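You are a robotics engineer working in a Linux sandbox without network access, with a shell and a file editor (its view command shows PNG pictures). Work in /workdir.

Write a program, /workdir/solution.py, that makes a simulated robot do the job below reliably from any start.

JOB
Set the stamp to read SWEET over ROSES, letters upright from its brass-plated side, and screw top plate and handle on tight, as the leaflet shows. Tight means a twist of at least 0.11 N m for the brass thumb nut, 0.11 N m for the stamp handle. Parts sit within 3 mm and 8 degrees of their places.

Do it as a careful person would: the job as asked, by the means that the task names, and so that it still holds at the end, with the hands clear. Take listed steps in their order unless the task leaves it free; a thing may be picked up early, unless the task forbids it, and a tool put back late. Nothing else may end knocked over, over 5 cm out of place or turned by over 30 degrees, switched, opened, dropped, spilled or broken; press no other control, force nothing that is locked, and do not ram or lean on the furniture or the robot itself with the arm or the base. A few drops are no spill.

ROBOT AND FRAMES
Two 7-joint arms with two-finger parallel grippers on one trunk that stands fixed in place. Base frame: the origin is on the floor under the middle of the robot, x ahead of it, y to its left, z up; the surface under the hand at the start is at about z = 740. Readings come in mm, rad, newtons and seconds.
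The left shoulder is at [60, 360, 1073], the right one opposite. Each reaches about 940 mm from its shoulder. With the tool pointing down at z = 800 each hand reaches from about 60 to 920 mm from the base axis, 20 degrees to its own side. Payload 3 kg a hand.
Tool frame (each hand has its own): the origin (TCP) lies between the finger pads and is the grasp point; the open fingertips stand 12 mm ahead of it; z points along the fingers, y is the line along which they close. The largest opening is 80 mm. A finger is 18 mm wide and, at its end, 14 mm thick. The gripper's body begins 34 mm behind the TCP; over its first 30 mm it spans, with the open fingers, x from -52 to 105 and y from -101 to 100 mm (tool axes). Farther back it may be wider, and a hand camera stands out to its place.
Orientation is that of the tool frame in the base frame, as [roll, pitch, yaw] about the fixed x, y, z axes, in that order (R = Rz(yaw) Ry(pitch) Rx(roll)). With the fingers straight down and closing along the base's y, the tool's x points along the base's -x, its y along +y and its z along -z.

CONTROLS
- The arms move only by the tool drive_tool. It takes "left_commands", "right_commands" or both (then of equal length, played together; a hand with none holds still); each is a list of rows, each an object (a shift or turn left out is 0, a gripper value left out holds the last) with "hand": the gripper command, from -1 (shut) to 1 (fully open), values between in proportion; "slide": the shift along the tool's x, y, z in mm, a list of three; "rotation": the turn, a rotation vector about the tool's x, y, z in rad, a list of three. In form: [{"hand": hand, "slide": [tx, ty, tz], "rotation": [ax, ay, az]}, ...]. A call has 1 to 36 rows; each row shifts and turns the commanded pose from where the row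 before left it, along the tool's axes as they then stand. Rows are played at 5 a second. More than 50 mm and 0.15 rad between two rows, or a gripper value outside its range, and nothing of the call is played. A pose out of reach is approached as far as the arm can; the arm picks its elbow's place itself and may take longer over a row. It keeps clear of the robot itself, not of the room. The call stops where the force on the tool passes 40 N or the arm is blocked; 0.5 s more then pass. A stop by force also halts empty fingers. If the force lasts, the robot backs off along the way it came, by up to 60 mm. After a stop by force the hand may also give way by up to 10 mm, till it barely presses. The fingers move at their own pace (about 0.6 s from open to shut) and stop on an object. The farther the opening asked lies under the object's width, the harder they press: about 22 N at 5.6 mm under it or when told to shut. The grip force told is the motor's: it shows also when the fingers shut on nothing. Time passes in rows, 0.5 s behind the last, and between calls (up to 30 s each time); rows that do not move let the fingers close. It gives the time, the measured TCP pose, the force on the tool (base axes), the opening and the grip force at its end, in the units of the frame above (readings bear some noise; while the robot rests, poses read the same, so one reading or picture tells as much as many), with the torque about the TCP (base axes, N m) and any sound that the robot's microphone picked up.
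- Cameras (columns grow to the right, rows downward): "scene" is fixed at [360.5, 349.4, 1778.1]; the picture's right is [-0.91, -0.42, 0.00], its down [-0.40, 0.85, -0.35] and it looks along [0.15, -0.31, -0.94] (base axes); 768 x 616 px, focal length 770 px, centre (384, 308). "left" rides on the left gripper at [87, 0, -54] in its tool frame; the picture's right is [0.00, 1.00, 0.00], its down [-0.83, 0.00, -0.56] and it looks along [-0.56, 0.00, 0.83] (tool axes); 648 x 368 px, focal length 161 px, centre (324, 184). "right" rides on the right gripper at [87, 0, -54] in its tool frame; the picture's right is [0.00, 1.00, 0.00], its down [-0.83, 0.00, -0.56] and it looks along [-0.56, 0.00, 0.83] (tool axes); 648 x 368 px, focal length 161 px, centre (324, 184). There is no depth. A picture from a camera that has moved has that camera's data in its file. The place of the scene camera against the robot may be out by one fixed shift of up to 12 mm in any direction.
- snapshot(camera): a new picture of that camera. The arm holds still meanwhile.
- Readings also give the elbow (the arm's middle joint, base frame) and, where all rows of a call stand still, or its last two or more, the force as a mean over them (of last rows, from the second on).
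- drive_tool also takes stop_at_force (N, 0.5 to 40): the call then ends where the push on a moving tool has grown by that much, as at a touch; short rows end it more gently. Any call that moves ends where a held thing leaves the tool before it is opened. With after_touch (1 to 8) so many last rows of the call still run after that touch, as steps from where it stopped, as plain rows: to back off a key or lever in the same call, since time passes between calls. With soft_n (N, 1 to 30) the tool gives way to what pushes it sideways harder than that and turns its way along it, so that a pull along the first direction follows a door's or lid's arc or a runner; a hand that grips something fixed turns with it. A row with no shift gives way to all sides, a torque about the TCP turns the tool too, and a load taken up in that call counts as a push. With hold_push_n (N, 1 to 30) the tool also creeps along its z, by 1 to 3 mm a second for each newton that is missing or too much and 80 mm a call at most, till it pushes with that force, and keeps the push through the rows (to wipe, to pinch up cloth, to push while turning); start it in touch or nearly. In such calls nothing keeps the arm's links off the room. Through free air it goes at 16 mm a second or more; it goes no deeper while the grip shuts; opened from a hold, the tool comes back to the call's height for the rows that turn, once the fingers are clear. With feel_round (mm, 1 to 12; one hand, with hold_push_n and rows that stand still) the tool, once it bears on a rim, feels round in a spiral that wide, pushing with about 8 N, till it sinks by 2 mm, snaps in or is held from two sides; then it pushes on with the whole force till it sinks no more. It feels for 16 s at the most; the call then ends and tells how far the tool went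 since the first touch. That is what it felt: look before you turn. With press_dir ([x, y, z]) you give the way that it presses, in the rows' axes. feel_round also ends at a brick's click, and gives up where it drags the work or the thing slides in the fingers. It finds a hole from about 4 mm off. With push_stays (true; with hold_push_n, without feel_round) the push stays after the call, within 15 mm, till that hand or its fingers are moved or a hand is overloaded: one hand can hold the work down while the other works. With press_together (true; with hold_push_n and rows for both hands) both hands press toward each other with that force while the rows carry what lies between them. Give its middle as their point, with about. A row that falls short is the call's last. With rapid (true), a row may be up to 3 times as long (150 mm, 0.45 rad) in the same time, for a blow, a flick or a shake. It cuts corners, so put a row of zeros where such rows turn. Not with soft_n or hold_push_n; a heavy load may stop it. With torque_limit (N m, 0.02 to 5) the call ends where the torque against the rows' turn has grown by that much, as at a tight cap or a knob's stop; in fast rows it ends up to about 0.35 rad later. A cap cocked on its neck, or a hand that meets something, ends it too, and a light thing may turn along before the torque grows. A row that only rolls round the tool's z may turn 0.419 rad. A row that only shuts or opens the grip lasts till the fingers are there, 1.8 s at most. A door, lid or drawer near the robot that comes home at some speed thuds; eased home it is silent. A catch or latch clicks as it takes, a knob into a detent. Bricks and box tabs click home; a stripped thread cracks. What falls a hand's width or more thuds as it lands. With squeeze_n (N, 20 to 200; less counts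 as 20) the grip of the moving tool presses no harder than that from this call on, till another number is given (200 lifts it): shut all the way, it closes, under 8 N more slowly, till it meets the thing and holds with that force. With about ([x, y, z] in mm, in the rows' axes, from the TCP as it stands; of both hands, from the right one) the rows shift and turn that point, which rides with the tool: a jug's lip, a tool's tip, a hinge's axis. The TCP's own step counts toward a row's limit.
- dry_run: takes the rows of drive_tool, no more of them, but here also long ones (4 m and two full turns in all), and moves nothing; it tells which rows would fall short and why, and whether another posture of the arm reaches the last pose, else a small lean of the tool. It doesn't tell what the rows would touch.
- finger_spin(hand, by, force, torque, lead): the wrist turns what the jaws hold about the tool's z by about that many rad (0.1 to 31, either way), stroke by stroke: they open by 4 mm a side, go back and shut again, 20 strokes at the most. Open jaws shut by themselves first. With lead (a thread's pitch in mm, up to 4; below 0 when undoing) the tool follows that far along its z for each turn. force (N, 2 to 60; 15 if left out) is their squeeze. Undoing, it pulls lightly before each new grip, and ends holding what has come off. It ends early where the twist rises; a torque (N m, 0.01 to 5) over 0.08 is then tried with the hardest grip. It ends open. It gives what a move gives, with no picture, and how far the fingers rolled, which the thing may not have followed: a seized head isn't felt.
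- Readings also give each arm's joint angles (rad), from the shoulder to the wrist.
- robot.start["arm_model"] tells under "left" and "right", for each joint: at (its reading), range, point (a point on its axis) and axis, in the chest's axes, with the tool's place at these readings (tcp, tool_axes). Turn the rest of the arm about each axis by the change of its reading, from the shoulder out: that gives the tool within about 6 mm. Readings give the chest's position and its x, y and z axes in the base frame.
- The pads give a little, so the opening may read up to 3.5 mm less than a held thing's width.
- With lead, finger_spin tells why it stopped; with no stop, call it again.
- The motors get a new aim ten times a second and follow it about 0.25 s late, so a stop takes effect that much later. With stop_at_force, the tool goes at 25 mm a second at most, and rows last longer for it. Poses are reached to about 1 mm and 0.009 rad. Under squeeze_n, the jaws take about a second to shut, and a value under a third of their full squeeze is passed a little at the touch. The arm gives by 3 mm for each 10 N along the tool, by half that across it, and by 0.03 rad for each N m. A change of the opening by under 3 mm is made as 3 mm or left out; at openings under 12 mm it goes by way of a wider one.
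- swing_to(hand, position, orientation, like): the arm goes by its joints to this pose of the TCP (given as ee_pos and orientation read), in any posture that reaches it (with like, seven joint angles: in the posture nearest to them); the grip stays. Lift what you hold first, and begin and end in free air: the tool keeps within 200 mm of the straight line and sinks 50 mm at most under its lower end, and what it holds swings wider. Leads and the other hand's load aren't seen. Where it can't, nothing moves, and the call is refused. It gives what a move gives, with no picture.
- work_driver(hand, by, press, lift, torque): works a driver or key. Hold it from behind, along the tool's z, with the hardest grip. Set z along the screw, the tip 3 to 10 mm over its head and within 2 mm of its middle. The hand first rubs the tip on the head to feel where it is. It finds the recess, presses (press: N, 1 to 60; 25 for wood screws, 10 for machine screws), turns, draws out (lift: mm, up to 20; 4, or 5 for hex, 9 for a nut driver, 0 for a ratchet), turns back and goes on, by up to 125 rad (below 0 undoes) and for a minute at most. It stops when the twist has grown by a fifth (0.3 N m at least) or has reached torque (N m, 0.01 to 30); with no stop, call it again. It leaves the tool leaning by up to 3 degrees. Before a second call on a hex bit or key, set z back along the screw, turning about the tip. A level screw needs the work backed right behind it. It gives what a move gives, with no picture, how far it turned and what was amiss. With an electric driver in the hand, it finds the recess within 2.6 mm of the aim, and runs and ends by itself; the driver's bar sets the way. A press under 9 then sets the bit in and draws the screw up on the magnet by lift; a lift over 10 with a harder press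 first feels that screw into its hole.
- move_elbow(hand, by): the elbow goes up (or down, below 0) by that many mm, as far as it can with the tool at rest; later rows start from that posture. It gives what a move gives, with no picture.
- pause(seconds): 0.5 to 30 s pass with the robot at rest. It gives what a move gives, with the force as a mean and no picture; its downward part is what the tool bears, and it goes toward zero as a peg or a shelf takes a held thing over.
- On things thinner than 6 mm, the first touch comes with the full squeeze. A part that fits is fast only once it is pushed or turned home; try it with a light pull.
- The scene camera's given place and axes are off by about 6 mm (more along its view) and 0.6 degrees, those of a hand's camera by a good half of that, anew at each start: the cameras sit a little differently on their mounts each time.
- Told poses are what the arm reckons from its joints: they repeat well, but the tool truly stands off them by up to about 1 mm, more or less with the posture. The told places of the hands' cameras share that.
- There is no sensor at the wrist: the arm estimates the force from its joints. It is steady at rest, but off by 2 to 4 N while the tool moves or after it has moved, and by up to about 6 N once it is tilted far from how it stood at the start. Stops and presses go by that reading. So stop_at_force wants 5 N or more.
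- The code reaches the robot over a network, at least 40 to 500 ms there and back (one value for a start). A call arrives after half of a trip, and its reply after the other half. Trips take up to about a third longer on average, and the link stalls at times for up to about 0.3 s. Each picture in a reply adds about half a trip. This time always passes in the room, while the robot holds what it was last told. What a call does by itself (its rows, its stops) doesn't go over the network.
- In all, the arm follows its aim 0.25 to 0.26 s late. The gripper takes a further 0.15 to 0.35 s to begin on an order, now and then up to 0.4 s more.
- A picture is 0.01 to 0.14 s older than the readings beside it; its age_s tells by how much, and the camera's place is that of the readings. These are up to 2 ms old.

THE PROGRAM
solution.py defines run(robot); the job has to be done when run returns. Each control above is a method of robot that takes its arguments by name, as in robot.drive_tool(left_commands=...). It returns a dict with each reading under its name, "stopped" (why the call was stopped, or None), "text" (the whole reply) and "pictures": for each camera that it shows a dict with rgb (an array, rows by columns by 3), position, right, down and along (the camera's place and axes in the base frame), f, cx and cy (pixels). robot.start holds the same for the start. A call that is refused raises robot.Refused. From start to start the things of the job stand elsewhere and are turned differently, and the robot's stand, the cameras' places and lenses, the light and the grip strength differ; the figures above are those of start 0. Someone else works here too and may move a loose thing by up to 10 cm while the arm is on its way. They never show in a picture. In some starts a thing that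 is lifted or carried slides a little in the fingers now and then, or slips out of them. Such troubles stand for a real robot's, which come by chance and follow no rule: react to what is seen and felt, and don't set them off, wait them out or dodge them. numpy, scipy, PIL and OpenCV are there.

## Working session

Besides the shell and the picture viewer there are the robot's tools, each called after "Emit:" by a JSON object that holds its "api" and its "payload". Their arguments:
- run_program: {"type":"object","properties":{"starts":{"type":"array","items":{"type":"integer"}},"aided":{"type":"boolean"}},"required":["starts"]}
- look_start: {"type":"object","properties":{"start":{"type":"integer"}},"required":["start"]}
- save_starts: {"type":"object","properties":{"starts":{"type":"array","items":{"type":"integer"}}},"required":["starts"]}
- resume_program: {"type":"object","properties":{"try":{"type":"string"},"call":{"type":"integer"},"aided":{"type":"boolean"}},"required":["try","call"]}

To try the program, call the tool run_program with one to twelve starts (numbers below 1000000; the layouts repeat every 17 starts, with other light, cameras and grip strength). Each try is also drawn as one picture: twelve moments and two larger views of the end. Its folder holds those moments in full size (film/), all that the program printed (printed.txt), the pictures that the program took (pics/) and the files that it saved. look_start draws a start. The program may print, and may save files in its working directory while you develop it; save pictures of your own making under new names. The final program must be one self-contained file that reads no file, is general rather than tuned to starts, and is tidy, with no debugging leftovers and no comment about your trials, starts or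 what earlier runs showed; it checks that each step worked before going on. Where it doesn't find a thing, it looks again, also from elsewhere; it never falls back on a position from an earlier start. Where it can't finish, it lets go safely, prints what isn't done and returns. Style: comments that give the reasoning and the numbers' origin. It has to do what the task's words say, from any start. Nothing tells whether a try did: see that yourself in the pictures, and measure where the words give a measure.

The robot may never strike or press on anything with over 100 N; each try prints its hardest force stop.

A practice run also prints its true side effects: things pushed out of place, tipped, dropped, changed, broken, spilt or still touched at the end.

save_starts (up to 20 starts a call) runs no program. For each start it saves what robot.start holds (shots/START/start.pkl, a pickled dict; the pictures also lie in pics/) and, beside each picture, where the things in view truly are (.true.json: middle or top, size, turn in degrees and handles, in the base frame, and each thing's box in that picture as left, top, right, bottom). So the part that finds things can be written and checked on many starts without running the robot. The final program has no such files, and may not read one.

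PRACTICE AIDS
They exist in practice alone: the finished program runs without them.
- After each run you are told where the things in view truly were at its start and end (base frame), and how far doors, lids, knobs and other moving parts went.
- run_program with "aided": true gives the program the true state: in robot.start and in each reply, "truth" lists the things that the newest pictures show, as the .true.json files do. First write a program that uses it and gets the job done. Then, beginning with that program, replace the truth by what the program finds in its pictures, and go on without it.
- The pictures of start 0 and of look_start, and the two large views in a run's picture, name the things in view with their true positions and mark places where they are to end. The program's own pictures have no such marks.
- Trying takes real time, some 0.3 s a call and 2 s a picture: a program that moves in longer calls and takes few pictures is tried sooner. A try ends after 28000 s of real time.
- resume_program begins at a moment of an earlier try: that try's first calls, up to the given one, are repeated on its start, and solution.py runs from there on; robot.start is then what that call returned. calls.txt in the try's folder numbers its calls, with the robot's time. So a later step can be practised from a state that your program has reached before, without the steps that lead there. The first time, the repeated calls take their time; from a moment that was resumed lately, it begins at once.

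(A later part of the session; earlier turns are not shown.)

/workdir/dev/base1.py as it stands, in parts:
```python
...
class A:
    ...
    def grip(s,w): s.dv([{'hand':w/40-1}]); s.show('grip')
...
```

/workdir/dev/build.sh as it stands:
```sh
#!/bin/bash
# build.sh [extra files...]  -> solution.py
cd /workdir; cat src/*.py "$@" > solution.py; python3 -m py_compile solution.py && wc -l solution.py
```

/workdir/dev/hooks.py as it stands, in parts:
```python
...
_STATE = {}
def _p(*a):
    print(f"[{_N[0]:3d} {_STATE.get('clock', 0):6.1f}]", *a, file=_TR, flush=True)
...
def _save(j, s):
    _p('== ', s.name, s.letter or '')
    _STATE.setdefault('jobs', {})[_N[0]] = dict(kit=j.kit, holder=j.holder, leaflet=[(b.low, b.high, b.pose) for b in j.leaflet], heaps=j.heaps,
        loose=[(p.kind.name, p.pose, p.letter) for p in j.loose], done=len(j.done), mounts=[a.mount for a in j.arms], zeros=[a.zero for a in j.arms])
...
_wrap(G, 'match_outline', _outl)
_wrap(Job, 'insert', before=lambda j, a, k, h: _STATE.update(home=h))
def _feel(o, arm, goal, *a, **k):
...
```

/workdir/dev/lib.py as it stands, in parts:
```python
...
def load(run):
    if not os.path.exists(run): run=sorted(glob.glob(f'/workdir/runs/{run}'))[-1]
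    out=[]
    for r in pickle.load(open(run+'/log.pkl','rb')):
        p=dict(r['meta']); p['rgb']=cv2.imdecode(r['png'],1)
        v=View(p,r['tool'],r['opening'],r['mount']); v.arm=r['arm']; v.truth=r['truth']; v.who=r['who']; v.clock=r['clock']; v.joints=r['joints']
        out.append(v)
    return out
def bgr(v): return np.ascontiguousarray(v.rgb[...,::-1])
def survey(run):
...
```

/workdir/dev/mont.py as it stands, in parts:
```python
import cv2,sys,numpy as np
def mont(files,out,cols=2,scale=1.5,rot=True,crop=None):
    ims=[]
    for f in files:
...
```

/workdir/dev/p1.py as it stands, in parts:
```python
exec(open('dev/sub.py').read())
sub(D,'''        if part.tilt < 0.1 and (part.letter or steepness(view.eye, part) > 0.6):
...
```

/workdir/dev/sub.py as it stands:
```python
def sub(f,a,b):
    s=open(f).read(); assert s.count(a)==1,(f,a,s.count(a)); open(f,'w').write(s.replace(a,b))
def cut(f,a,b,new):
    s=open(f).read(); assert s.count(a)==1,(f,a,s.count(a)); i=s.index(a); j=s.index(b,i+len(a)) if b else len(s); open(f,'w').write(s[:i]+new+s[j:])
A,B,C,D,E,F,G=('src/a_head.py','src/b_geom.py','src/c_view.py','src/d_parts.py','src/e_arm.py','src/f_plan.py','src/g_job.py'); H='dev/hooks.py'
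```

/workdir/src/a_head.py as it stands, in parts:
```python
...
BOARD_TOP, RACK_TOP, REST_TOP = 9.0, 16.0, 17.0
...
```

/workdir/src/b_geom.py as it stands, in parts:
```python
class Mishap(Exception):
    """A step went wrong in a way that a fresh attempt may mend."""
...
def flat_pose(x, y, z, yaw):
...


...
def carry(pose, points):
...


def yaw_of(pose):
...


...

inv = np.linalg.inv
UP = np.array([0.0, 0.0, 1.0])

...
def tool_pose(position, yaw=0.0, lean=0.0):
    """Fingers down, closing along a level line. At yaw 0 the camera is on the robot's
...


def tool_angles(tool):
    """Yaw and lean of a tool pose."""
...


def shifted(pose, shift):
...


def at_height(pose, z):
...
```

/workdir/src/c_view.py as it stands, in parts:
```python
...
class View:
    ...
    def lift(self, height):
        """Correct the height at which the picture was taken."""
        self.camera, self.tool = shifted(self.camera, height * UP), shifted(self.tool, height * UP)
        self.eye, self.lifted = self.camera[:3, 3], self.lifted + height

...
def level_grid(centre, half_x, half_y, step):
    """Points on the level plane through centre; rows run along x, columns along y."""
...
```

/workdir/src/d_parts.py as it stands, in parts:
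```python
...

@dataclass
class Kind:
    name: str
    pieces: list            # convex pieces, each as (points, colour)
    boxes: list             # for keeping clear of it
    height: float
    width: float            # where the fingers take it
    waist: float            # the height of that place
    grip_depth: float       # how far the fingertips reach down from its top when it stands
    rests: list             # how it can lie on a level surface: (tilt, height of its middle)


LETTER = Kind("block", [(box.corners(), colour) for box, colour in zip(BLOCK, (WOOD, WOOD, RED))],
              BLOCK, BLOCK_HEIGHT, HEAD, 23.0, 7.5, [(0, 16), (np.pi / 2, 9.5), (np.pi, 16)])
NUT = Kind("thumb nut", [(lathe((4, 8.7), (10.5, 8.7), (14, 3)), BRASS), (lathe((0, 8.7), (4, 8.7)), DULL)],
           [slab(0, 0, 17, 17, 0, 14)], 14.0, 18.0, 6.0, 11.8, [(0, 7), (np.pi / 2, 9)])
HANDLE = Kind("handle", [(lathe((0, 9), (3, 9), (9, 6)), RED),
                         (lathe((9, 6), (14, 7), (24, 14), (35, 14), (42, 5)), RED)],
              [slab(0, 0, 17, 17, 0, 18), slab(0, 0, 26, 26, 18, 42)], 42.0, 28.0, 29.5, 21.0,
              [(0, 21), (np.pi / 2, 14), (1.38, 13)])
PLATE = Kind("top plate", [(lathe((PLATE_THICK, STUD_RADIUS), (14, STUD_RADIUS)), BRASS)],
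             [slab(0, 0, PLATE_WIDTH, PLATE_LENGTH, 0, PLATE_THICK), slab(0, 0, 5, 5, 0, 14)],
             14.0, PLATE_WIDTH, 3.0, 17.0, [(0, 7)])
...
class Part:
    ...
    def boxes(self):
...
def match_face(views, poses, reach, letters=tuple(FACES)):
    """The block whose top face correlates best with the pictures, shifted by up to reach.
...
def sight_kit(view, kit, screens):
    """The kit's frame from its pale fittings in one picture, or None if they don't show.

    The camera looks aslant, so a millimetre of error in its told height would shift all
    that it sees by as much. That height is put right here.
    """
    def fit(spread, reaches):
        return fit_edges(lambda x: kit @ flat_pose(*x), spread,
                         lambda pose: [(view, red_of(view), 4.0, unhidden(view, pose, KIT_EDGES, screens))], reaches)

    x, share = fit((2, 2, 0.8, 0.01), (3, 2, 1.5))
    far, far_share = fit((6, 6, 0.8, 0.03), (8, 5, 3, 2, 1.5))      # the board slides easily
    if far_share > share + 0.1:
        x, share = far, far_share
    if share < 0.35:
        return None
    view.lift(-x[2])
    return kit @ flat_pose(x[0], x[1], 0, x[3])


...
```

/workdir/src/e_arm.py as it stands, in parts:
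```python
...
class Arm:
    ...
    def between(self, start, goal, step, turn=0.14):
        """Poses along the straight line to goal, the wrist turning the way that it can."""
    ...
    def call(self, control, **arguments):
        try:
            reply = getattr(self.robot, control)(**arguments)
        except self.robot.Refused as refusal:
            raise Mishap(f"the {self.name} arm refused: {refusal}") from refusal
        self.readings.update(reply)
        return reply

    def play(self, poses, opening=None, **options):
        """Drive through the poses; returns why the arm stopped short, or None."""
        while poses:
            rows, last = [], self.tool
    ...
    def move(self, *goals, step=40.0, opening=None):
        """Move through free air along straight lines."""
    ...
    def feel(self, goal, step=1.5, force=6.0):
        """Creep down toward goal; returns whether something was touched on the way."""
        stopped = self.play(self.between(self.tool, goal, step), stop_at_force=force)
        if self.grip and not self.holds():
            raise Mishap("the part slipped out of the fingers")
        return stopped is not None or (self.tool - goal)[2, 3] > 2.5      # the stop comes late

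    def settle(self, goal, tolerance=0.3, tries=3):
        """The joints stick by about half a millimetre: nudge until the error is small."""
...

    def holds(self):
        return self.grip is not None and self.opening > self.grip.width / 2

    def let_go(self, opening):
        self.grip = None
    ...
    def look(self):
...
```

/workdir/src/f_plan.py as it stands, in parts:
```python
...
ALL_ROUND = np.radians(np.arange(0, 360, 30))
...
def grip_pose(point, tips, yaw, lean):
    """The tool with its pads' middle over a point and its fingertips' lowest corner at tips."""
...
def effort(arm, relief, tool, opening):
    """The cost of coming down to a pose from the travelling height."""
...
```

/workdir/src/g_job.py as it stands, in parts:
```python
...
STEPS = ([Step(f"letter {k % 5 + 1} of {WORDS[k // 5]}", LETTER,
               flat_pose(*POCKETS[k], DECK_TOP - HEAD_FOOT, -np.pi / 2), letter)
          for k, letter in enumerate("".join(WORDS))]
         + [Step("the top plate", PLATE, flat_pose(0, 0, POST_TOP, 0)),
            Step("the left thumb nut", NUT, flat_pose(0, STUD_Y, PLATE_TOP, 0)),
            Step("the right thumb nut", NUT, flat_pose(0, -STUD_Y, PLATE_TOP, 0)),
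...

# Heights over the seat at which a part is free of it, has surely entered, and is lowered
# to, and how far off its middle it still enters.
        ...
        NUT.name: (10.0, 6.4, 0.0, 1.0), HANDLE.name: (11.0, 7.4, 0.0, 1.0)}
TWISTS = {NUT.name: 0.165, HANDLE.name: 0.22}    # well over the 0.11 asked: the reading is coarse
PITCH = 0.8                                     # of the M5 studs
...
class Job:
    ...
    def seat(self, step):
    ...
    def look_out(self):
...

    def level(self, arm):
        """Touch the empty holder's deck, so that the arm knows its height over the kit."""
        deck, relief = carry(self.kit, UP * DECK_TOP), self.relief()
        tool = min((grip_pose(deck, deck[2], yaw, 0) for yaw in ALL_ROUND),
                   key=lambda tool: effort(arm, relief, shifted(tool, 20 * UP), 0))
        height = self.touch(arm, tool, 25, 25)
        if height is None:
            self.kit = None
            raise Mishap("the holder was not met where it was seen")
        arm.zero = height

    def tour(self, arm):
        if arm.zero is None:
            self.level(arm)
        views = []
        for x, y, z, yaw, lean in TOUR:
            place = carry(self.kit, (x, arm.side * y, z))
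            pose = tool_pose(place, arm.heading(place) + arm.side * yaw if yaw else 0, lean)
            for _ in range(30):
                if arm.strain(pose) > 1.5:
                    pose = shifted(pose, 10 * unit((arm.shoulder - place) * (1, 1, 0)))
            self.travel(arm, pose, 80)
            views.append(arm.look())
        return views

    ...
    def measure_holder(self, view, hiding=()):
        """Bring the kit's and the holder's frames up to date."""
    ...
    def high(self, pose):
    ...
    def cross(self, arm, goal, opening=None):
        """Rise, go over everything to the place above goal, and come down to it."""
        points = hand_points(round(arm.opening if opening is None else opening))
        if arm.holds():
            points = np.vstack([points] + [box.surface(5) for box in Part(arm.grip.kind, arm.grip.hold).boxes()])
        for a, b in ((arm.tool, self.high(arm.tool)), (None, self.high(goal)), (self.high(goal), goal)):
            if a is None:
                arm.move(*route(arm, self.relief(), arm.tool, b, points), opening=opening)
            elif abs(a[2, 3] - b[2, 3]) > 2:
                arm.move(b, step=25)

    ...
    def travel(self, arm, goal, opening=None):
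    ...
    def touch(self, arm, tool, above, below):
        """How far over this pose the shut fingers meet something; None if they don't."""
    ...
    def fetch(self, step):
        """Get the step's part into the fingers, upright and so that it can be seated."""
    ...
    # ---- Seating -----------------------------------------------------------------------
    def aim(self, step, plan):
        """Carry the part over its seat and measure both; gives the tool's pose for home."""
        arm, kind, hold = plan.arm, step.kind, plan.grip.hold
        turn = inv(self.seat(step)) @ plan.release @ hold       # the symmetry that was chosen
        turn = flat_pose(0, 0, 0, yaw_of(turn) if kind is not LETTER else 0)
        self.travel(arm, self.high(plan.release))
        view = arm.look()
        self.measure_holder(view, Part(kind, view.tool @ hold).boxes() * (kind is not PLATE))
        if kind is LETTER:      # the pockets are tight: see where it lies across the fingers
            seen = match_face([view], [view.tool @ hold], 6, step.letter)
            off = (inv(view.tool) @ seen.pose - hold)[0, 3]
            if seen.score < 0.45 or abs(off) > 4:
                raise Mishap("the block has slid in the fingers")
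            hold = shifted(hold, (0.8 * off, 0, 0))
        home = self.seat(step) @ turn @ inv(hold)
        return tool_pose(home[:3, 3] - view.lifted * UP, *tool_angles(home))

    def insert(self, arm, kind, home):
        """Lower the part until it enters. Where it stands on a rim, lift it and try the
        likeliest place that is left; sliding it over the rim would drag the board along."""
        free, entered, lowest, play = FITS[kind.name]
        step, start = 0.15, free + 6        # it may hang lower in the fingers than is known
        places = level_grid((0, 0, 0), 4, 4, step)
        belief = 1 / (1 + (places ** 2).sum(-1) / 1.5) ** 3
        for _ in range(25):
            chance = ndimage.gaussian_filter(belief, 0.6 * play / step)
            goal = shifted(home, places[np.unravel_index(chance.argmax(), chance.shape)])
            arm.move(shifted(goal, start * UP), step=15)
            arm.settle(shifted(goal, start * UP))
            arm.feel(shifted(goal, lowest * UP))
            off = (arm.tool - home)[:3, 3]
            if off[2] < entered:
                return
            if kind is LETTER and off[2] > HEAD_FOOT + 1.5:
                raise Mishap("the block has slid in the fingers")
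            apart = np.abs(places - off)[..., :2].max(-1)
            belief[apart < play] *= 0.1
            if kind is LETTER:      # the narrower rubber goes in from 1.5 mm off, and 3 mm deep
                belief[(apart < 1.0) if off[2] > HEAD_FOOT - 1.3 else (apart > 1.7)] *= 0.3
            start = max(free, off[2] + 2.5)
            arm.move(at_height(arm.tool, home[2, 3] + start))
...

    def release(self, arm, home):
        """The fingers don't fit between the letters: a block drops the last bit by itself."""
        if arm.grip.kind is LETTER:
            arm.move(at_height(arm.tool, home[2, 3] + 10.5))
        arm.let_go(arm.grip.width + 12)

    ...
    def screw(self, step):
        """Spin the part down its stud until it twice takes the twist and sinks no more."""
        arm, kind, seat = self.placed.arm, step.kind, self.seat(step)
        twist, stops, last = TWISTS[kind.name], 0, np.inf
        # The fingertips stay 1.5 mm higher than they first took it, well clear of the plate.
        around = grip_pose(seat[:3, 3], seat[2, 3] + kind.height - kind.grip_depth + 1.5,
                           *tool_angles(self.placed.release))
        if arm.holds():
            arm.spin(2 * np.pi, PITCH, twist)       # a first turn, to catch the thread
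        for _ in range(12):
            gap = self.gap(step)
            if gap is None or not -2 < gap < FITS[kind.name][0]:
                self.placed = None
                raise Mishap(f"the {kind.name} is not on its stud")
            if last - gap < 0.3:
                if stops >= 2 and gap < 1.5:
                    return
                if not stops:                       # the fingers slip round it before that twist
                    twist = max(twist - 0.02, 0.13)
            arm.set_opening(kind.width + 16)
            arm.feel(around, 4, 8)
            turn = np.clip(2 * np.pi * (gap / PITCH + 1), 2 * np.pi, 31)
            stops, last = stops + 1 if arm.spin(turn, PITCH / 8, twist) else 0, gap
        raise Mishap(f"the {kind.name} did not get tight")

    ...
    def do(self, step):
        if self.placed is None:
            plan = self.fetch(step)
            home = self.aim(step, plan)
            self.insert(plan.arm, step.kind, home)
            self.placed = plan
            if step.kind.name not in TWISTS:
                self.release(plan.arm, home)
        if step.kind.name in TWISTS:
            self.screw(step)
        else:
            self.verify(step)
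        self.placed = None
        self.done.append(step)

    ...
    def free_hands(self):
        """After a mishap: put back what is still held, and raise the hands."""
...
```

```bash
cd /workdir && cat > /tmp/e.py <<'EOF'
exec(open('dev/sub.py').read())
# level on the own rack
cut(G,'    def level(self, arm):','    def tour(self, arm):','''    def level(self, arm):
        """Touch the nearer rack's top, so that the arm knows its height over the kit."""
        relief = self.relief()
        for y in (187, 232, 142):       # somewhere else, should something lie there
            spot = carry(self.kit, (-25, arm.side * y, RACK_TOP))
            tool = min((grip_pose(spot, spot[2], yaw, 0) for yaw in ALL_ROUND),
                       key=lambda tool: effort(arm, relief, shifted(tool, 20 * UP), 0))
            height = self.touch(arm, tool, 40, 20)
            if height is not None and abs(height) < 6:
                arm.zero = height
                return
        self.kit = None
        raise Mishap("the rack was not met where it was seen")

''')
# holds
sub(E,'''        self.readings.update(reply)
        return reply
''','''        self.readings.update(reply)
        if self.grip and abs(self.opening - self.grip.width) > 3.5:
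            kind, self.grip = self.grip.kind, None
            raise Mishap(f"the {kind.name} slipped out of the fingers")
        return reply
''')
sub(E,'''        if self.grip and not self.holds():
            raise Mishap("the part slipped out of the fingers")
''','')
sub(E,'''    def holds(self):
        return self.grip is not None and self.opening > self.grip.width / 2

''','')
s=open(G).read().replace('arm.holds()','arm.grip'); open(G,'w').write(s)
sub(C,'''        self.camera, self.tool = shifted(self.camera, height * UP), shifted(self.tool, height * UP)
''','''        self.camera, self.tool = shifted(self.camera, height * UP), shifted(self.tool, height * UP)
''')
sub(D,'''    view.lift(-x[2])
''','''    view.lift(np.clip(-x[2], -0.8, 0.8))        # the arm is hardly farther off than that
''')
cut(G,'# Heights over the seat at which','TWISTS =','''@dataclass
class Fit:
    """How a part meets its seat. Heights count from where it is home."""
    aparts: tuple           # how far it is off the middle; up to the first it goes in
    heights: tuple          # and how high it then comes to bear
    entered: float          # under this height it is surely in
    lowest: float           # it is lowered no farther


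# A block's narrower rubber goes 3 mm into a pocket that its stem still misses. The fingers
# can't follow it down between the letters. Nuts and handle ride up their hollow's chamfer.
FITS = {LETTER.name: Fit((0.45, 0.5, 1.45, 1.55), (8.5, 13.0, 13.0, 15.8), 11.0, 8.5),
        PLATE.name: Fit((0.7, 0.9), (0.0, 13.0), 6.0, -3.0),
        NUT.name: Fit((0.8, 2.2), (5.2, 7.7), 6.4, 0.0),
        HANDLE.name: Fit((0.8, 2.2), (5.2, 8.0), 7.2, 0.0)}
''')
cut(G,'    def aim(self, step, plan):','    def release(self, arm, home):','''    def aim(self, step, plan):
        """Carry the part over its seat and measure both. Gives the tool's pose for home,
        and how far a block's face is seen off its place across the fingers."""
        arm, kind, hold = plan.arm, step.kind, plan.grip.hold
        turn = inv(self.seat(step)) @ plan.release @ hold       # the symmetry that was chosen
        turn = flat_pose(0, 0, 0, yaw_of(turn) if kind is not LETTER else 0)
        self.travel(arm, self.high(plan.release))
        view, seen = arm.look(), None
        self.measure_holder(view, Part(kind, view.tool @ hold).boxes() * (kind is not PLATE))
        if kind is LETTER:
            face = match_face([view], [view.tool @ hold], 8, step.letter)
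            seen = (inv(view.tool) @ face.pose - hold)[0, 3]
            if face.score < 0.45 or abs(seen) > 6:
                raise Mishap("the block has slid in the fingers")
        home = self.seat(step) @ turn @ inv(hold)
        return tool_pose(home[:3, 3] - view.lifted * UP, *tool_angles(home)), seen

    def insert(self, arm, kind, home, seen):
        """Lower the part until it enters. Where it comes to bear on a rim, lift it and try
        the likeliest place that is left; sliding it over the rim would drag the board along.

        The belief is over where the seat is and how far the part has sagged in the fingers.
        """
        fit, step = FITS[kind.name], 0.15
        places, sags = level_grid((0, 0, 0), 5, 5, step), np.arange(-2, 5.1, 0.25)[:, None, None]
        # To the slanting camera, a sag of 1 mm looks like a shift of 1.5 mm.
        aside = 0 * sags if seen is None else seen - 1.5 * sags
        belief = ((bell(sags, 0.5) + 0.02) * bell(aside, 1.2)
                  * bell(np.linalg.norm(places + 0.7 * aside[..., None] * home[:3, 0], axis=-1), 0.6))
        start = fit.heights[-1] + 8
        for _ in range(20):
            chance = ndimage.gaussian_filter(belief.sum(0), 0.5 / step)     # the arm's own scatter
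            goal = shifted(home, places[np.unravel_index(chance.argmax(), chance.shape)])
            arm.move(shifted(goal, start * UP), step=15)
            arm.settle(shifted(goal, start * UP))
            arm.feel(shifted(goal, fit.lowest * UP))
            *off, height = (arm.tool - home)[:3, 3]
            apart = np.linalg.norm(places[..., :2] - off, axis=-1)
            agrees = bell(height - sags - np.interp(apart, fit.aparts, fit.heights), 0.4)
            belief = belief * (ndimage.gaussian_filter(agrees, (0, 0.25 / step, 0.25 / step)) + 0.01)
            if height < fit.entered or belief[:, apart < fit.aparts[0] + 0.3].sum() > 0.95 * belief.sum() > 0 \\
                    and height < fit.entered + 4:
                return
            start = max(fit.heights[-1], height) + 2.5
            arm.move(at_height(arm.tool, home[2, 3] + start))
        raise Mishap(f"the {kind.name} did not enter")

''')
sub(G,'''            home = self.aim(step, plan)
            self.insert(plan.arm, step.kind, home)
''','''            home, seen = self.aim(step, plan)
            self.insert(plan.arm, step.kind, home, seen)
''')
sub(G,'not -2 < gap < FITS[kind.name][0]','not -2 < gap < 10')
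sub(B,'''inv = np.linalg.inv
''','''def bell(x, width):
    """A bell curve with long tails, for errors that are now and then much larger."""
    return (1 + (x / width) ** 2 / 5) ** -3


inv = np.linalg.inv
''')
sub(H,"before=lambda j, a, k, h: _STATE.update(home=h)","before=lambda j, a, k, h, s: _STATE.update(home=h)")
EOF
python3 /tmp/e.py && dev/build.sh dev/hooks.py && grep -n "peck" runs/018_start*/trace.txt | awk -F'->' '{print $2}' | wc -l; for s in 9 10 11 12 13 16; do awk '/== +the (left|right|handle|top)/{n=$0} /== +letter/{n=""} n&&/peck/{print substr(n,17,14), $0}' runs/018_start$s/trace.txt | cut -c1-110 | awk '{c[$1 $2 $3]++} c[$1 $2 $3]<5'; done
```

```text
1817 solution.py
166
 the top plate [369  590.5]     peck [0. 0.] -> [0.89 0.45 0.84] True [0.5, -0.9, -0.2]
 the left thum [390  624.3]     peck [0. 0.] -> [ 0.17 -0.6   4.8 ] True [-0.1, -2.3, 1.5]
 the right thu [441  853.2]     peck [0. 0.] -> [-0.09 -1.32  4.87] True [-0.7, -0.7, 1.0]
 the handle  [505 1119.9]     peck [0. 0.] -> [-0.13 -0.38  4.11] True [-0.1, -0.8, -0.9]
 the top plate [427  649.0]     peck [0. 0.] -> [ 0.74  0.1  12.4 ] True [-0.1, -0.1, 0.9]
 the top plate [433  656.7]     peck [-0.3  0. ] -> [ 0.74 -0.2   0.2 ] True [1.0, -0.9, 0.0]
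 the left thum [456  690.6]     peck [0. 0.] -> [ 0.42 -0.32  4.65] True [0.2, -1.3, 0.0]
 the right thu [523 1049.8]     peck [0. 0.] -> [-0.16 -0.49  5.32] True [0.0, 0.0, 1.0]
 the handle  [584 1339.3]     peck [0. 0.] -> [-0.12 -0.42  6.49] True [0.9, -0.5, 2.2]
 the top plate [312  453.8]     peck [0. 0.] -> [0.83 0.15 0.74] True [1.5, 0.2, 0.5]
 the left thum [334  486.5]     peck [0. 0.] -> [0.24 0.16 4.88] True [0.2, 0.3, 1.1]
 the right thu [384  741.0]     peck [0. 0.] -> [ 0.33 -0.29  4.87] True [0.7, -0.4, 1.8]
 the handle  [465 1104.1]     peck [0. 0.] -> [ 0.27 -0.1   2.22] True [0.0, 1.2, 1.6]
 the top plate [413  614.5]     peck [0. 0.] -> [-0.41  0.01  0.59] True [-0.7, -0.3, 2.5]
 the left thum [434  642.8]     peck [0. 0.] -> [0.54 0.56 4.4 ] True [-1.9, -0.7, 2.5]
 the right thu [510 1019.0]     peck [0. 0.] -> [-0.22  0.34  5.24] True [0.4, 1.3, 2.2]
 the handle  [602 1438.8]     peck [0. 0.] -> [ 0.12 -0.29  1.53] False [0.5, -4.1, 4.1]
 the top plate [550  796.2]     peck [0. 0.] -> [0.63 0.08 0.79] True [-0.5, -1.2, 1.4]
 the left thum [571  824.3]     peck [0. 0.] -> [ 0.38 -0.12  4.93] True [0.4, -0.8, 0.4]
 the right thu [621 1049.3]     peck [0. 0.] -> [ 0.41 -0.36  7.49] True [-0.9, -0.1, 1.7]
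 the right thu [624 1052.7]     peck [-0.6  0.3] -> [-0.19 -0.36  7.39] True [-0.8, -1.2, 0.8]
 the right thu [630 1058.2]     peck [0.   1.05] -> [0.11 0.34 7.19] True [-1.4, -1.1, 0.2]
 the right thu [634 1062.1]     peck [-1.35  0.3 ] -> [-1.29 -0.46  8.09] True [2.0, -0.8, 0.0]
 the handle  [875 1509.2]     peck [0. 0.] -> [ 0.52 -0.09  3.03] True [-0.1, -1.2, 0.8]
```

```bash
cd /workdir && cat > /tmp/e.py <<'EOF'
exec(open('dev/sub.py').read())
sub(G,'Fit((0.45, 0.5, 1.45, 1.55), (8.5, 13.0, 13.0, 15.8), 11.0, 8.5)','Fit((0.45, 0.5, 1.45, 1.55), (0.0, 13.0, 13.0, 15.8), 11.0, 8.5)')
cut(G,'            agrees = bell(height','            start = max(fit','''            bearing = np.maximum(sags + np.interp(apart, fit.aparts, fit.heights), fit.lowest)
            belief *= ndimage.gaussian_filter(bell(height - bearing, 0.4), (0, 0.25 / step, 0.25 / step)) + 0.01
            if height < fit.entered or belief[:, apart < fit.aparts[0] + 0.3].sum() > 0.95 * belief.sum():
                return
''')
EOF
python3 /tmp/e.py; cat > dev/x_drop.py <<'EOF'

# ---- experiment: let parts fall along their way, then survey ----
def _drop(j, step, plan, rng):
    arm = plan.arm
    arm.move(j.high(arm.tool), step=25)
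    poses = arm.between(arm.tool, j.high(plan.release), 40)
    k = int(rng.integers(0, len(poses) + 1))
    arm.grip = None
    rows, last = [], arm.tool
    for i, pose in enumerate(poses + [poses[-1]] * 2):
        st, last = inv(last) @ pose, pose
        rows.append({"slide": st[:3, 3].tolist(), "rotation": Rotation.from_matrix(st[:3, :3]).as_rotvec().tolist()})
    rows[max(k - 1, 0)]["hand"] = min((plan.grip.width + 16) / 40 - 1, 1)
    arm.call("drive_tool", **{arm.name + "_commands": rows[:36]})
    _p('  dropped at row', k, 'of', len(poses))
def _work(j):
    j.look_out(); j.survey()
    rng = np.random.default_rng(int(abs(j.arms[0].mount[0]) * 1e4))
    n = int(rng.integers(0, 5))
    for i, step in enumerate(STEPS):
        try:
            if i < n: j.do(step)
            else: _drop(j, step, j.fetch(step), rng)
        except Mishap as e:
            _p('skip', e); j.free_hands()
    j.survey(); _save(j, STEPS[-1])
    for arm in j.arms:
        for x, y, yaw in ((0, 0, 0), (0, 0, 1.0), (0, 0, -1.0), (-120, 0, 0)):
            try:
                j.travel(arm, tool_pose(carry(j.kit, (x, y, 125)), yaw), 80); arm.look()
            except Mishap: pass
Job.work = _work
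EOF
dev/build.sh dev/hooks.py dev/x_drop.py
```

```text
1848 solution.py
```

Emit:
{"api": "run_program", "payload": {"starts": [6,15,0,2,3,4], "aided": true}}

```text
start 6: the program ran to its end; ended at 1042 s after 564 calls; force stops 0; side effects: none; picture: runs/019_start6/film.png
truly, at the start (base frame, mm): letter block middle [591.0, -89.0, 765.0], turned 97.0 degrees; letter block middle [682.0, 375.0, 765.0], turned -45.0 degrees; letter block middle [839.0, 56.0, 765.0], turned 5.0 degrees; letter block middle [723.0, 411.0, 765.0], turned -119.0 degrees; letter block middle [730.0, 503.0, 756.0], turned -87.0 degrees; letter block middle [836.0, -11.0, 765.0], turned 4.0 degrees; letter block middle [544.0, 38.0, 756.0], turned -28.0 degrees; letter block middle [662.0, 243.0, 765.0], turned 63.0 degrees; letter block middle [840.0, -130.0, 765.0], turned -151.0 degrees; letter block middle [545.0, 301.0, 749.0], turned -170.0 degrees; clear top plate middle [647.0, 140.0, 764.0], turned -90.0 degrees; brass thumb nut middle [621.0, 421.0, 756.0], turned 126.0 degrees; brass thumb nut middle [684.0, 316.0, 756.0], turned 149.0 degrees; stamp handle middle [665.0, 24.0, 763.0], turned 93.0 degrees; stamp project board middle [717.0, 140.0, 748.0], turned -90.0 degrees; stamp holder middle [772.0, 140.0, 773.0], turned -90.0 degrees
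truly, at the end (base frame, mm): letter block middle [789.0, 185.0, 767.0], turned -90.0 degrees; letter block middle [682.0, 375.0, 765.0], turned -45.0 degrees; letter block middle [839.0, 56.0, 765.0], turned 5.0 degrees; letter block middle [756.0, 273.0, 772.0], turned -104.0 degrees; letter block middle [755.0, 341.0, 772.0], turned -89.0 degrees; letter block middle [615.0, 36.0, 758.0], turned -43.0 degrees; letter block middle [605.0, 73.0, 765.0], turned -46.0 degrees; letter block middle [710.0, 181.0, 758.0], turned -20.0 degrees; letter block middle [700.0, 125.0, 765.0], turned -65.0 degrees; letter block middle [635.0, -33.0, 758.0], turned -73.0 degrees; clear top plate middle [647.0, 140.0, 764.0], turned -90.0 degrees; brass thumb nut middle [650.0, 357.0, 756.0], turned 121.0 degrees; brass thumb nut middle [738.0, 246.0, 758.0], turned 175.0 degrees; stamp handle middle [772.0, 140.0, 788.0], turned -46.0 degrees
Not done: letter 1 of SWEET, letter 2 of SWEET, letter 3 of SWEET, letter 4 of SWEET, letter 5 of SWEET, letter 1 of ROSES, letter 2 of ROSES, letter 3 of ROSES, letter 4 of ROSES, letter 5 of ROSES, the top plate, the left thumb nut, the right thumb nut, the handle.

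start 15: the program ran to its end; ended at 600 s after 310 calls; force stops 0; side effects: none; picture: runs/019_start15/film.png
truly, at the start (base frame, mm): letter block middle [686.0, -69.0, 765.0], turned -120.0 degrees; letter block middle [826.0, 274.0, 765.0], turned -90.0 degrees; letter block middle [519.0, -54.0, 756.0], turned 116.0 degrees; letter block middle [569.0, 142.0, 756.0], turned 105.0 degrees; letter block middle [777.0, 317.0, 765.0], turned -35.0 degrees; letter block middle [629.0, -214.0, 765.0], turned -76.0 degrees; letter block middle [696.0, -149.0, 765.0], turned 165.0 degrees; letter block middle [612.0, 293.0, 765.0], turned 101.0 degrees; letter block middle [686.0, -218.0, 765.0], turned 15.0 degrees; letter block middle [649.0, 226.0, 765.0], turned 35.0 degrees; clear top plate middle [647.0, 40.0, 764.0], turned -90.0 degrees; brass thumb nut middle [525.0, -105.0, 747.0], turned -8.0 degrees; brass thumb nut middle [707.0, 372.0, 747.0], turned 15.0 degrees; stamp handle middle [604.0, -143.0, 763.0], turned 135.0 degrees; stamp project board middle [717.0, 40.0, 748.0], turned -90.0 degrees; stamp holder middle [772.0, 40.0, 773.0], turned -90.0 degrees
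truly, at the end (base frame, mm): letter block middle [748.0, 23.0, 776.0], turned -167.0 degrees; letter block middle [789.0, 62.0, 767.0], turned -90.0 degrees; letter block middle [440.0, -7.0, 756.0], turned 115.0 degrees; letter block middle [790.0, 18.0, 767.0], turned -90.0 degrees; letter block middle [893.0, 104.0, 749.0], turned -158.0 degrees; letter block middle [668.0, -168.0, 758.0], turned -60.0 degrees; letter block middle [717.0, -148.0, 765.0], turned -178.0 degrees; letter block middle [712.0, 121.0, 758.0], turned -8.0 degrees; letter block middle [686.0, -218.0, 765.0], turned 15.0 degrees; letter block middle [790.0, 84.0, 767.0], turned -90.0 degrees; clear top plate middle [782.0, 25.0, 797.0], turned -74.0 degrees; brass thumb nut middle [632.0, -70.0, 756.0], turned 13.0 degrees; brass thumb nut middle [507.0, -143.0, 747.0], turned 16.0 degrees; stamp handle middle [613.0, 137.0, 770.0], turned -45.0 degrees
Not done: letter 4 of SWEET, letter 5 of SWEET, letter 1 of ROSES, letter 2 of ROSES, letter 3 of ROSES, letter 4 of ROSES, letter 5 of ROSES, the top plate, the left thumb nut, the right thumb nut, the handle.

start 0: the program ran to its end; ended at 675 s after 336 calls; force stops 0; side effects: none; picture: runs/019_start0/film.png
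truly, at the start (base frame, mm): letter block middle [553.0, -195.0, 765.0], turned 14.0 degrees; letter block middle [730.0, 209.0, 765.0], turned 90.0 degrees; letter block middle [787.0, -242.0, 749.0], turned 18.0 degrees; letter block middle [664.0, 391.0, 756.0], turned -176.0 degrees; letter block middle [538.0, 191.0, 765.0], turned 25.0 degrees; letter block middle [412.0, -111.0, 756.0], turned -4.0 degrees; letter block middle [453.0, -154.0, 756.0], turned 135.0 degrees; letter block middle [576.0, 165.0, 765.0], turned 82.0 degrees; letter block middle [427.0, -227.0, 756.0], turned 120.0 degrees; letter block middle [543.0, 246.0, 765.0], turned -95.0 degrees; clear top plate middle [547.0, 40.0, 764.0], turned -90.0 degrees; brass thumb nut middle [470.0, -58.0, 747.0], turned 144.0 degrees; brass thumb nut middle [597.0, 329.0, 756.0], turned -45.0 degrees; stamp handle middle [698.0, -237.0, 762.0], turned 159.0 degrees; stamp holder middle [672.0, 40.0, 773.0], turned -90.0 degrees; stamp project board middle [617.0, 40.0, 748.0], turned -90.0 degrees
truly, at the end (base frame, mm): letter block middle [588.0, -49.0, 758.0], turned 174.0 degrees; letter block middle [688.0, 62.0, 767.0], turned -90.0 degrees; letter block middle [420.0, 161.0, 749.0], turned -150.0 degrees; letter block middle [700.0, 143.0, 761.0], turned -90.0 degrees; letter block middle [503.0, 130.0, 758.0], turned -85.0 degrees; letter block middle [446.0, -117.0, 749.0], turned -19.0 degrees; letter block middle [536.0, -65.0, 765.0], turned -170.0 degrees; letter block middle [661.0, 65.0, 783.0], turned 22.0 degrees; letter block middle [689.0, 85.0, 767.0], turned -90.0 degrees; clear top plate middle [752.0, 31.0, 755.0], turned -91.0 degrees; brass thumb nut middle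 [577.0, -26.0, 756.0], turned -59.0 degrees; brass thumb nut middle [667.0, 144.0, 756.0], turned 59.0 degrees; stamp handle middle [514.0, -46.0, 770.0], turned 28.0 degrees; floral cloth middle [744.0, -475.0, 766.0], its own corners [[788.0, -519.0, 740.0], [697.0, -613.0, 758.0], [612.0, -395.0, 740.0], [759.0, -293.0, 740.0]], 29% lying open
Not done: letter 3 of SWEET, letter 4 of SWEET, letter 5 of SWEET, letter 1 of ROSES, letter 2 of ROSES, letter 3 of ROSES, letter 4 of ROSES, letter 5 of ROSES, the top plate, the left thumb nut, the right thumb nut, the handle.

start 2: the program ran to its end; ended at 480 s after 283 calls; force stops 0; side effects: none; picture: runs/019_start2/film.png
truly, at the start (base frame, mm): letter block middle [456.0, -238.0, 756.0], turned 96.0 degrees; letter block middle [561.0, 150.0, 765.0], turned 3.0 degrees; letter block middle [767.0, -380.0, 749.0], turned -36.0 degrees; letter block middle [613.0, 116.0, 765.0], turned -180.0 degrees; letter block middle [599.0, 75.0, 765.0], turned 92.0 degrees; letter block middle [595.0, -290.0, 765.0], turned 167.0 degrees; letter block middle [518.0, -210.0, 756.0], turned -21.0 degrees; letter block middle [790.0, 100.0, 765.0], turned -16.0 degrees; letter block middle [648.0, -268.0, 765.0], turned -178.0 degrees; letter block middle [778.0, -172.0, 765.0], turned 73.0 degrees; clear top plate middle [613.0, -116.0, 763.0], turned 83.0 degrees; brass thumb nut middle [559.0, 230.0, 756.0], turned -21.0 degrees; brass thumb nut middle [746.0, 298.0, 747.0], turned 57.0 degrees; stamp handle middle [476.0, -134.0, 753.0], turned -9.0 degrees; stamp project board middle [667.0, -60.0, 748.0], turned -90.0 degrees; stamp holder middle [722.0, -60.0, 773.0], turned -90.0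 degrees
truly, at the end (base frame, mm): letter block middle [568.0, -229.0, 766.0], turned 165.0 degrees; letter block middle [653.0, 51.0, 765.0], turned -47.0 degrees; letter block middle [546.0, -250.0, 758.0], turned -167.0 degrees; letter block middle [715.0, -24.0, 776.0], turned -121.0 degrees; letter block middle [714.0, -69.0, 783.0], turned -56.0 degrees; letter block middle [604.0, -267.0, 765.0], turned 175.0 degrees; letter block middle [558.0, -172.0, 765.0], turned -33.0 degrees; letter block middle [827.0, -15.0, 749.0], turned -34.0 degrees; letter block middle [723.0, -101.0, 783.0], turned -106.0 degrees; letter block middle [757.0, -80.0, 783.0], turned -24.0 degrees; clear top plate middle [650.0, -78.0, 760.0], turned 96.0 degrees; brass thumb nut middle [621.0, -103.0, 763.0], turned -180.0 degrees; brass thumb nut middle [796.0, 271.0, 747.0], turned 57.0 degrees; stamp handle middle [492.0, -160.0, 761.0], turned -104.0 degrees
Not done: letter 1 of SWEET, letter 2 of SWEET, letter 3 of SWEET, letter 4 of SWEET, letter 5 of SWEET, letter 1 of ROSES, letter 2 of ROSES, letter 3 of ROSES, letter 4 of ROSES, letter 5 of ROSES, the top plate, the left thumb nut, the right thumb nut, the handle.

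start 3: the program ran to its end; ended at 600 s after 337 calls; force stops 0; side effects: none; picture: runs/019_start3/film.png
truly, at the start (base frame, mm): letter block middle [870.0, -162.0, 756.0], turned 180.0 degrees; letter block middle [702.0, 308.0, 765.0], turned -87.0 degrees; letter block middle [705.0, -240.0, 765.0], turned 117.0 degrees; letter block middle [551.0, 265.0, 765.0], turned 69.0 degrees; letter block middle [496.0, 220.0, 765.0], turned 149.0 degrees; letter block middle [520.0, -76.0, 765.0], turned -54.0 degrees; letter block middle [659.0, -231.0, 765.0], turned 46.0 degrees; letter block middle [772.0, 365.0, 749.0], turned 55.0 degrees; letter block middle [570.0, -190.0, 765.0], turned -94.0 degrees; letter block middle [409.0, -56.0, 756.0], turned -105.0 degrees; clear top plate middle [547.0, 40.0, 764.0], turned -90.0 degrees; brass thumb nut middle [745.0, 155.0, 756.0], turned -129.0 degrees; brass thumb nut middle [527.0, 320.0, 756.0], turned 119.0 degrees; stamp handle middle [493.0, -168.0, 763.0], turned 54.0 degrees; stamp project board middle [617.0, 40.0, 748.0], turned -90.0 degrees; stamp holder middle [672.0, 40.0, 773.0], turned -90.0 degrees
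truly, at the end (base frame, mm): letter block middle [606.0, -63.0, 765.0], turned -91.0 degrees; letter block middle [690.0, 62.0, 767.0], turned -90.0 degrees; letter block middle [699.0, -133.0, 772.0], turned -177.0 degrees; letter block middle [583.0, 189.0, 765.0], turned 21.0 degrees; letter block middle [584.0, 118.0, 765.0], turned -157.0 degrees; letter block middle [656.0, 85.0, 767.0], turned -90.0 degrees; letter block middle [658.0, -205.0, 772.0], turned 35.0 degrees; letter block middle [590.0, 27.0, 758.0], turned -106.0 degrees; letter block middle [579.0, -172.0, 765.0], turned -93.0 degrees; letter block middle [690.0, 84.0, 767.0], turned -90.0 degrees; clear top plate middle [547.0, 40.0, 764.0], turned -90.0 degrees; brass thumb nut middle [722.0, 144.0, 758.0], turned -121.0 degrees; brass thumb nut middle [545.0, 279.0, 756.0], turned 115.0 degrees; stamp handle middle [420.0, -182.0, 761.0], turned 17.0 degrees; floral cloth middle [744.0, -475.0, 766.0], its own corners [[788.0, -519.0, 740.0], [697.0, -613.0, 758.0], [612.0, -395.0, 740.0], [759.0, -293.0, 740.0]], 29% lying open
Not done: letter 3 of SWEET, letter 4 of SWEET, letter 5 of SWEET, letter 1 of ROSES, letter 2 of ROSES, letter 3 of ROSES, letter 4 of ROSES, letter 5 of ROSES, the top plate, the left thumb nut, the right thumb nut, the handle.

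start 4: the program ran to its end; ended at 547 s after 317 calls; force stops 0; side effects: none; picture: runs/019_start4/film.png
truly, at the start (base frame, mm): letter block middle [516.0, -241.0, 765.0], turned 89.0 degrees; letter block middle [834.0, 207.0, 756.0], turned -112.0 degrees; letter block middle [684.0, -346.0, 765.0], turned 79.0 degrees; letter block middle [577.0, 149.0, 765.0], turned -42.0 degrees; letter block middle [538.0, 204.0, 765.0], turned 108.0 degrees; letter block middle [396.0, -240.0, 756.0], turned -62.0 degrees; letter block middle [720.0, -170.0, 765.0], turned -143.0 degrees; letter block middle [494.0, 120.0, 765.0], turned -96.0 degrees; letter block middle [499.0, -169.0, 765.0], turned -77.0 degrees; letter block middle [584.0, 50.0, 765.0], turned 0.0 degrees; clear top plate middle [547.0, -60.0, 764.0], turned -90.0 degrees; brass thumb nut middle [771.0, 295.0, 747.0], turned 13.0 degrees; brass thumb nut middle [734.0, 85.0, 756.0], turned 24.0 degrees; stamp handle middle [736.0, -338.0, 763.0], turned -78.0 degrees; stamp holder middle [672.0, -60.0, 773.0], turned -90.0 degrees; stamp project board middle [617.0, -60.0, 748.0], turned -90.0 degrees
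truly, at the end (base frame, mm): letter block middle [589.0, -155.0, 758.0], turned -42.0 degrees; letter block middle [689.0, -39.0, 767.0], turned -90.0 degrees; letter block middle [678.0, -289.0, 772.0], turned 122.0 degrees; letter block middle [690.0, -61.0, 767.0], turned -90.0 degrees; letter block middle [551.0, 180.0, 765.0], turned 93.0 degrees; letter block middle [460.0, -185.0, 756.0], turned -69.0 degrees; letter block middle [667.0, -83.0, 776.0], turned 103.0 degrees; letter block middle [690.0, -16.0, 767.0], turned -91.0 degrees; letter block middle [568.0, -174.0, 758.0], turned -75.0 degrees; letter block middle [604.0, -32.0, 758.0], turned -108.0 degrees; clear top plate middle [611.0, -69.0, 773.0], turned -111.0 degrees; brass thumb nut middle [703.0, 99.0, 763.0], turned -8.0 degrees; brass thumb nut middle [727.0, 64.0, 756.0], turned 15.0 degrees; stamp handle middle [534.0, -166.0, 762.0], turned -8.0 degrees; floral cloth middle [744.0, -575.0, 766.0], its own corners [[787.0, -620.0, 740.0], [697.0, -714.0, 758.0], [612.0, -495.0, 740.0], [759.0, -393.0, 740.0]], 29% lying open
Not done: letter 4 of SWEET, letter 5 of SWEET, letter 1 of ROSES, letter 2 of ROSES, letter 3 of ROSES, letter 4 of ROSES, letter 5 of ROSES, the top plate, the left thumb nut, the right thumb nut, the handle.
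```

```bash
cd /workdir && export OMP_NUM_THREADS=1; grep -h "MISHAP\|skip\| gap .* *$" runs/019_start6/trace.txt | cut -c1-150 | head -30; head -3 runs/019_start*/trace.txt | cut -c1-60 | grep gap | tr '\n' ' '; echo; grep -h "MISHAP" runs/019_start{15,0,2,3,4}/trace.txt | cut -c1-150; cat > /tmp/v.py <<'EOF'
exec(open('dev/lib.py').read())
ims=[]
for s in (6,15,0,2,3,4):
    V=load(f'019_start{s}'); ex=[v for v in V if v.who[-2]=='_work']
    ims.append(bgr(ex[3] if len(ex)>3 else V[-1]))
mont(ims,'viz/a.png',cols=2,scale=1.2)
EOF
python3 /tmp/v.py
```

```text
[  9   23.2]     gap left -1.2
[ 35   71.2]     gap right 0.6
[ 93  167.3]     gap left 3.9
[ 93  167.3] !!! MISHAP in verify letter 1 of SWEET is not seated
[ 93  167.3] skip letter 1 of SWEET is not seated
[205  316.9] !!! MISHAP in insert the block did not enter
[205  316.9] skip the block did not enter
[392  682.6] skip its part could not be got ready
[429  762.7] !!! MISHAP in pick the fingers met something over the top plate
[429  762.7] skip the fingers met something over the top plate
[555 1027.4] !!! MISHAP in cross the right arm fell short
[557 1029.5] !!! MISHAP in cross the right arm fell short
[559 1031.6] !!! MISHAP in cross the right arm fell short
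[  9   19.6]     gap left 0.5 [ 35   61.4]     gap right 0.4 [  9   20.2]     gap left 0.4 [ 35   67.9]     gap right 0.6 [  9   18.5]     gap left 0.4 [ 35   55.5]     gap right 0.5 [  9   18.7]     gap left 0.3 [ 35   60.4]     gap right 0.1 [  9   19.5]     gap left 0.2 [ 35   60.2]     gap right 0.2 [  9   23.2]     gap left -1.2 [ 35   71.2]     gap right 0.6 
[110  200.8] !!! MISHAP in confirm the block is not where it was
[157  289.5] !!! MISHAP in confirm the block is not where it was
[172  318.4] !!! MISHAP in confirm the block is not where it was
[301  583.7] !!! MISHAP in cross the right arm fell short
[303  586.8] !!! MISHAP in cross the right arm fell short
[305  590.0] !!! MISHAP in cross the right arm fell short
[212  441.3] !!! MISHAP in choose its part was not found
[186  321.6] !!! MISHAP in confirm the thumb nut is not where it was
[225  405.1] !!! MISHAP in pick the fingers met something over the top plate
```

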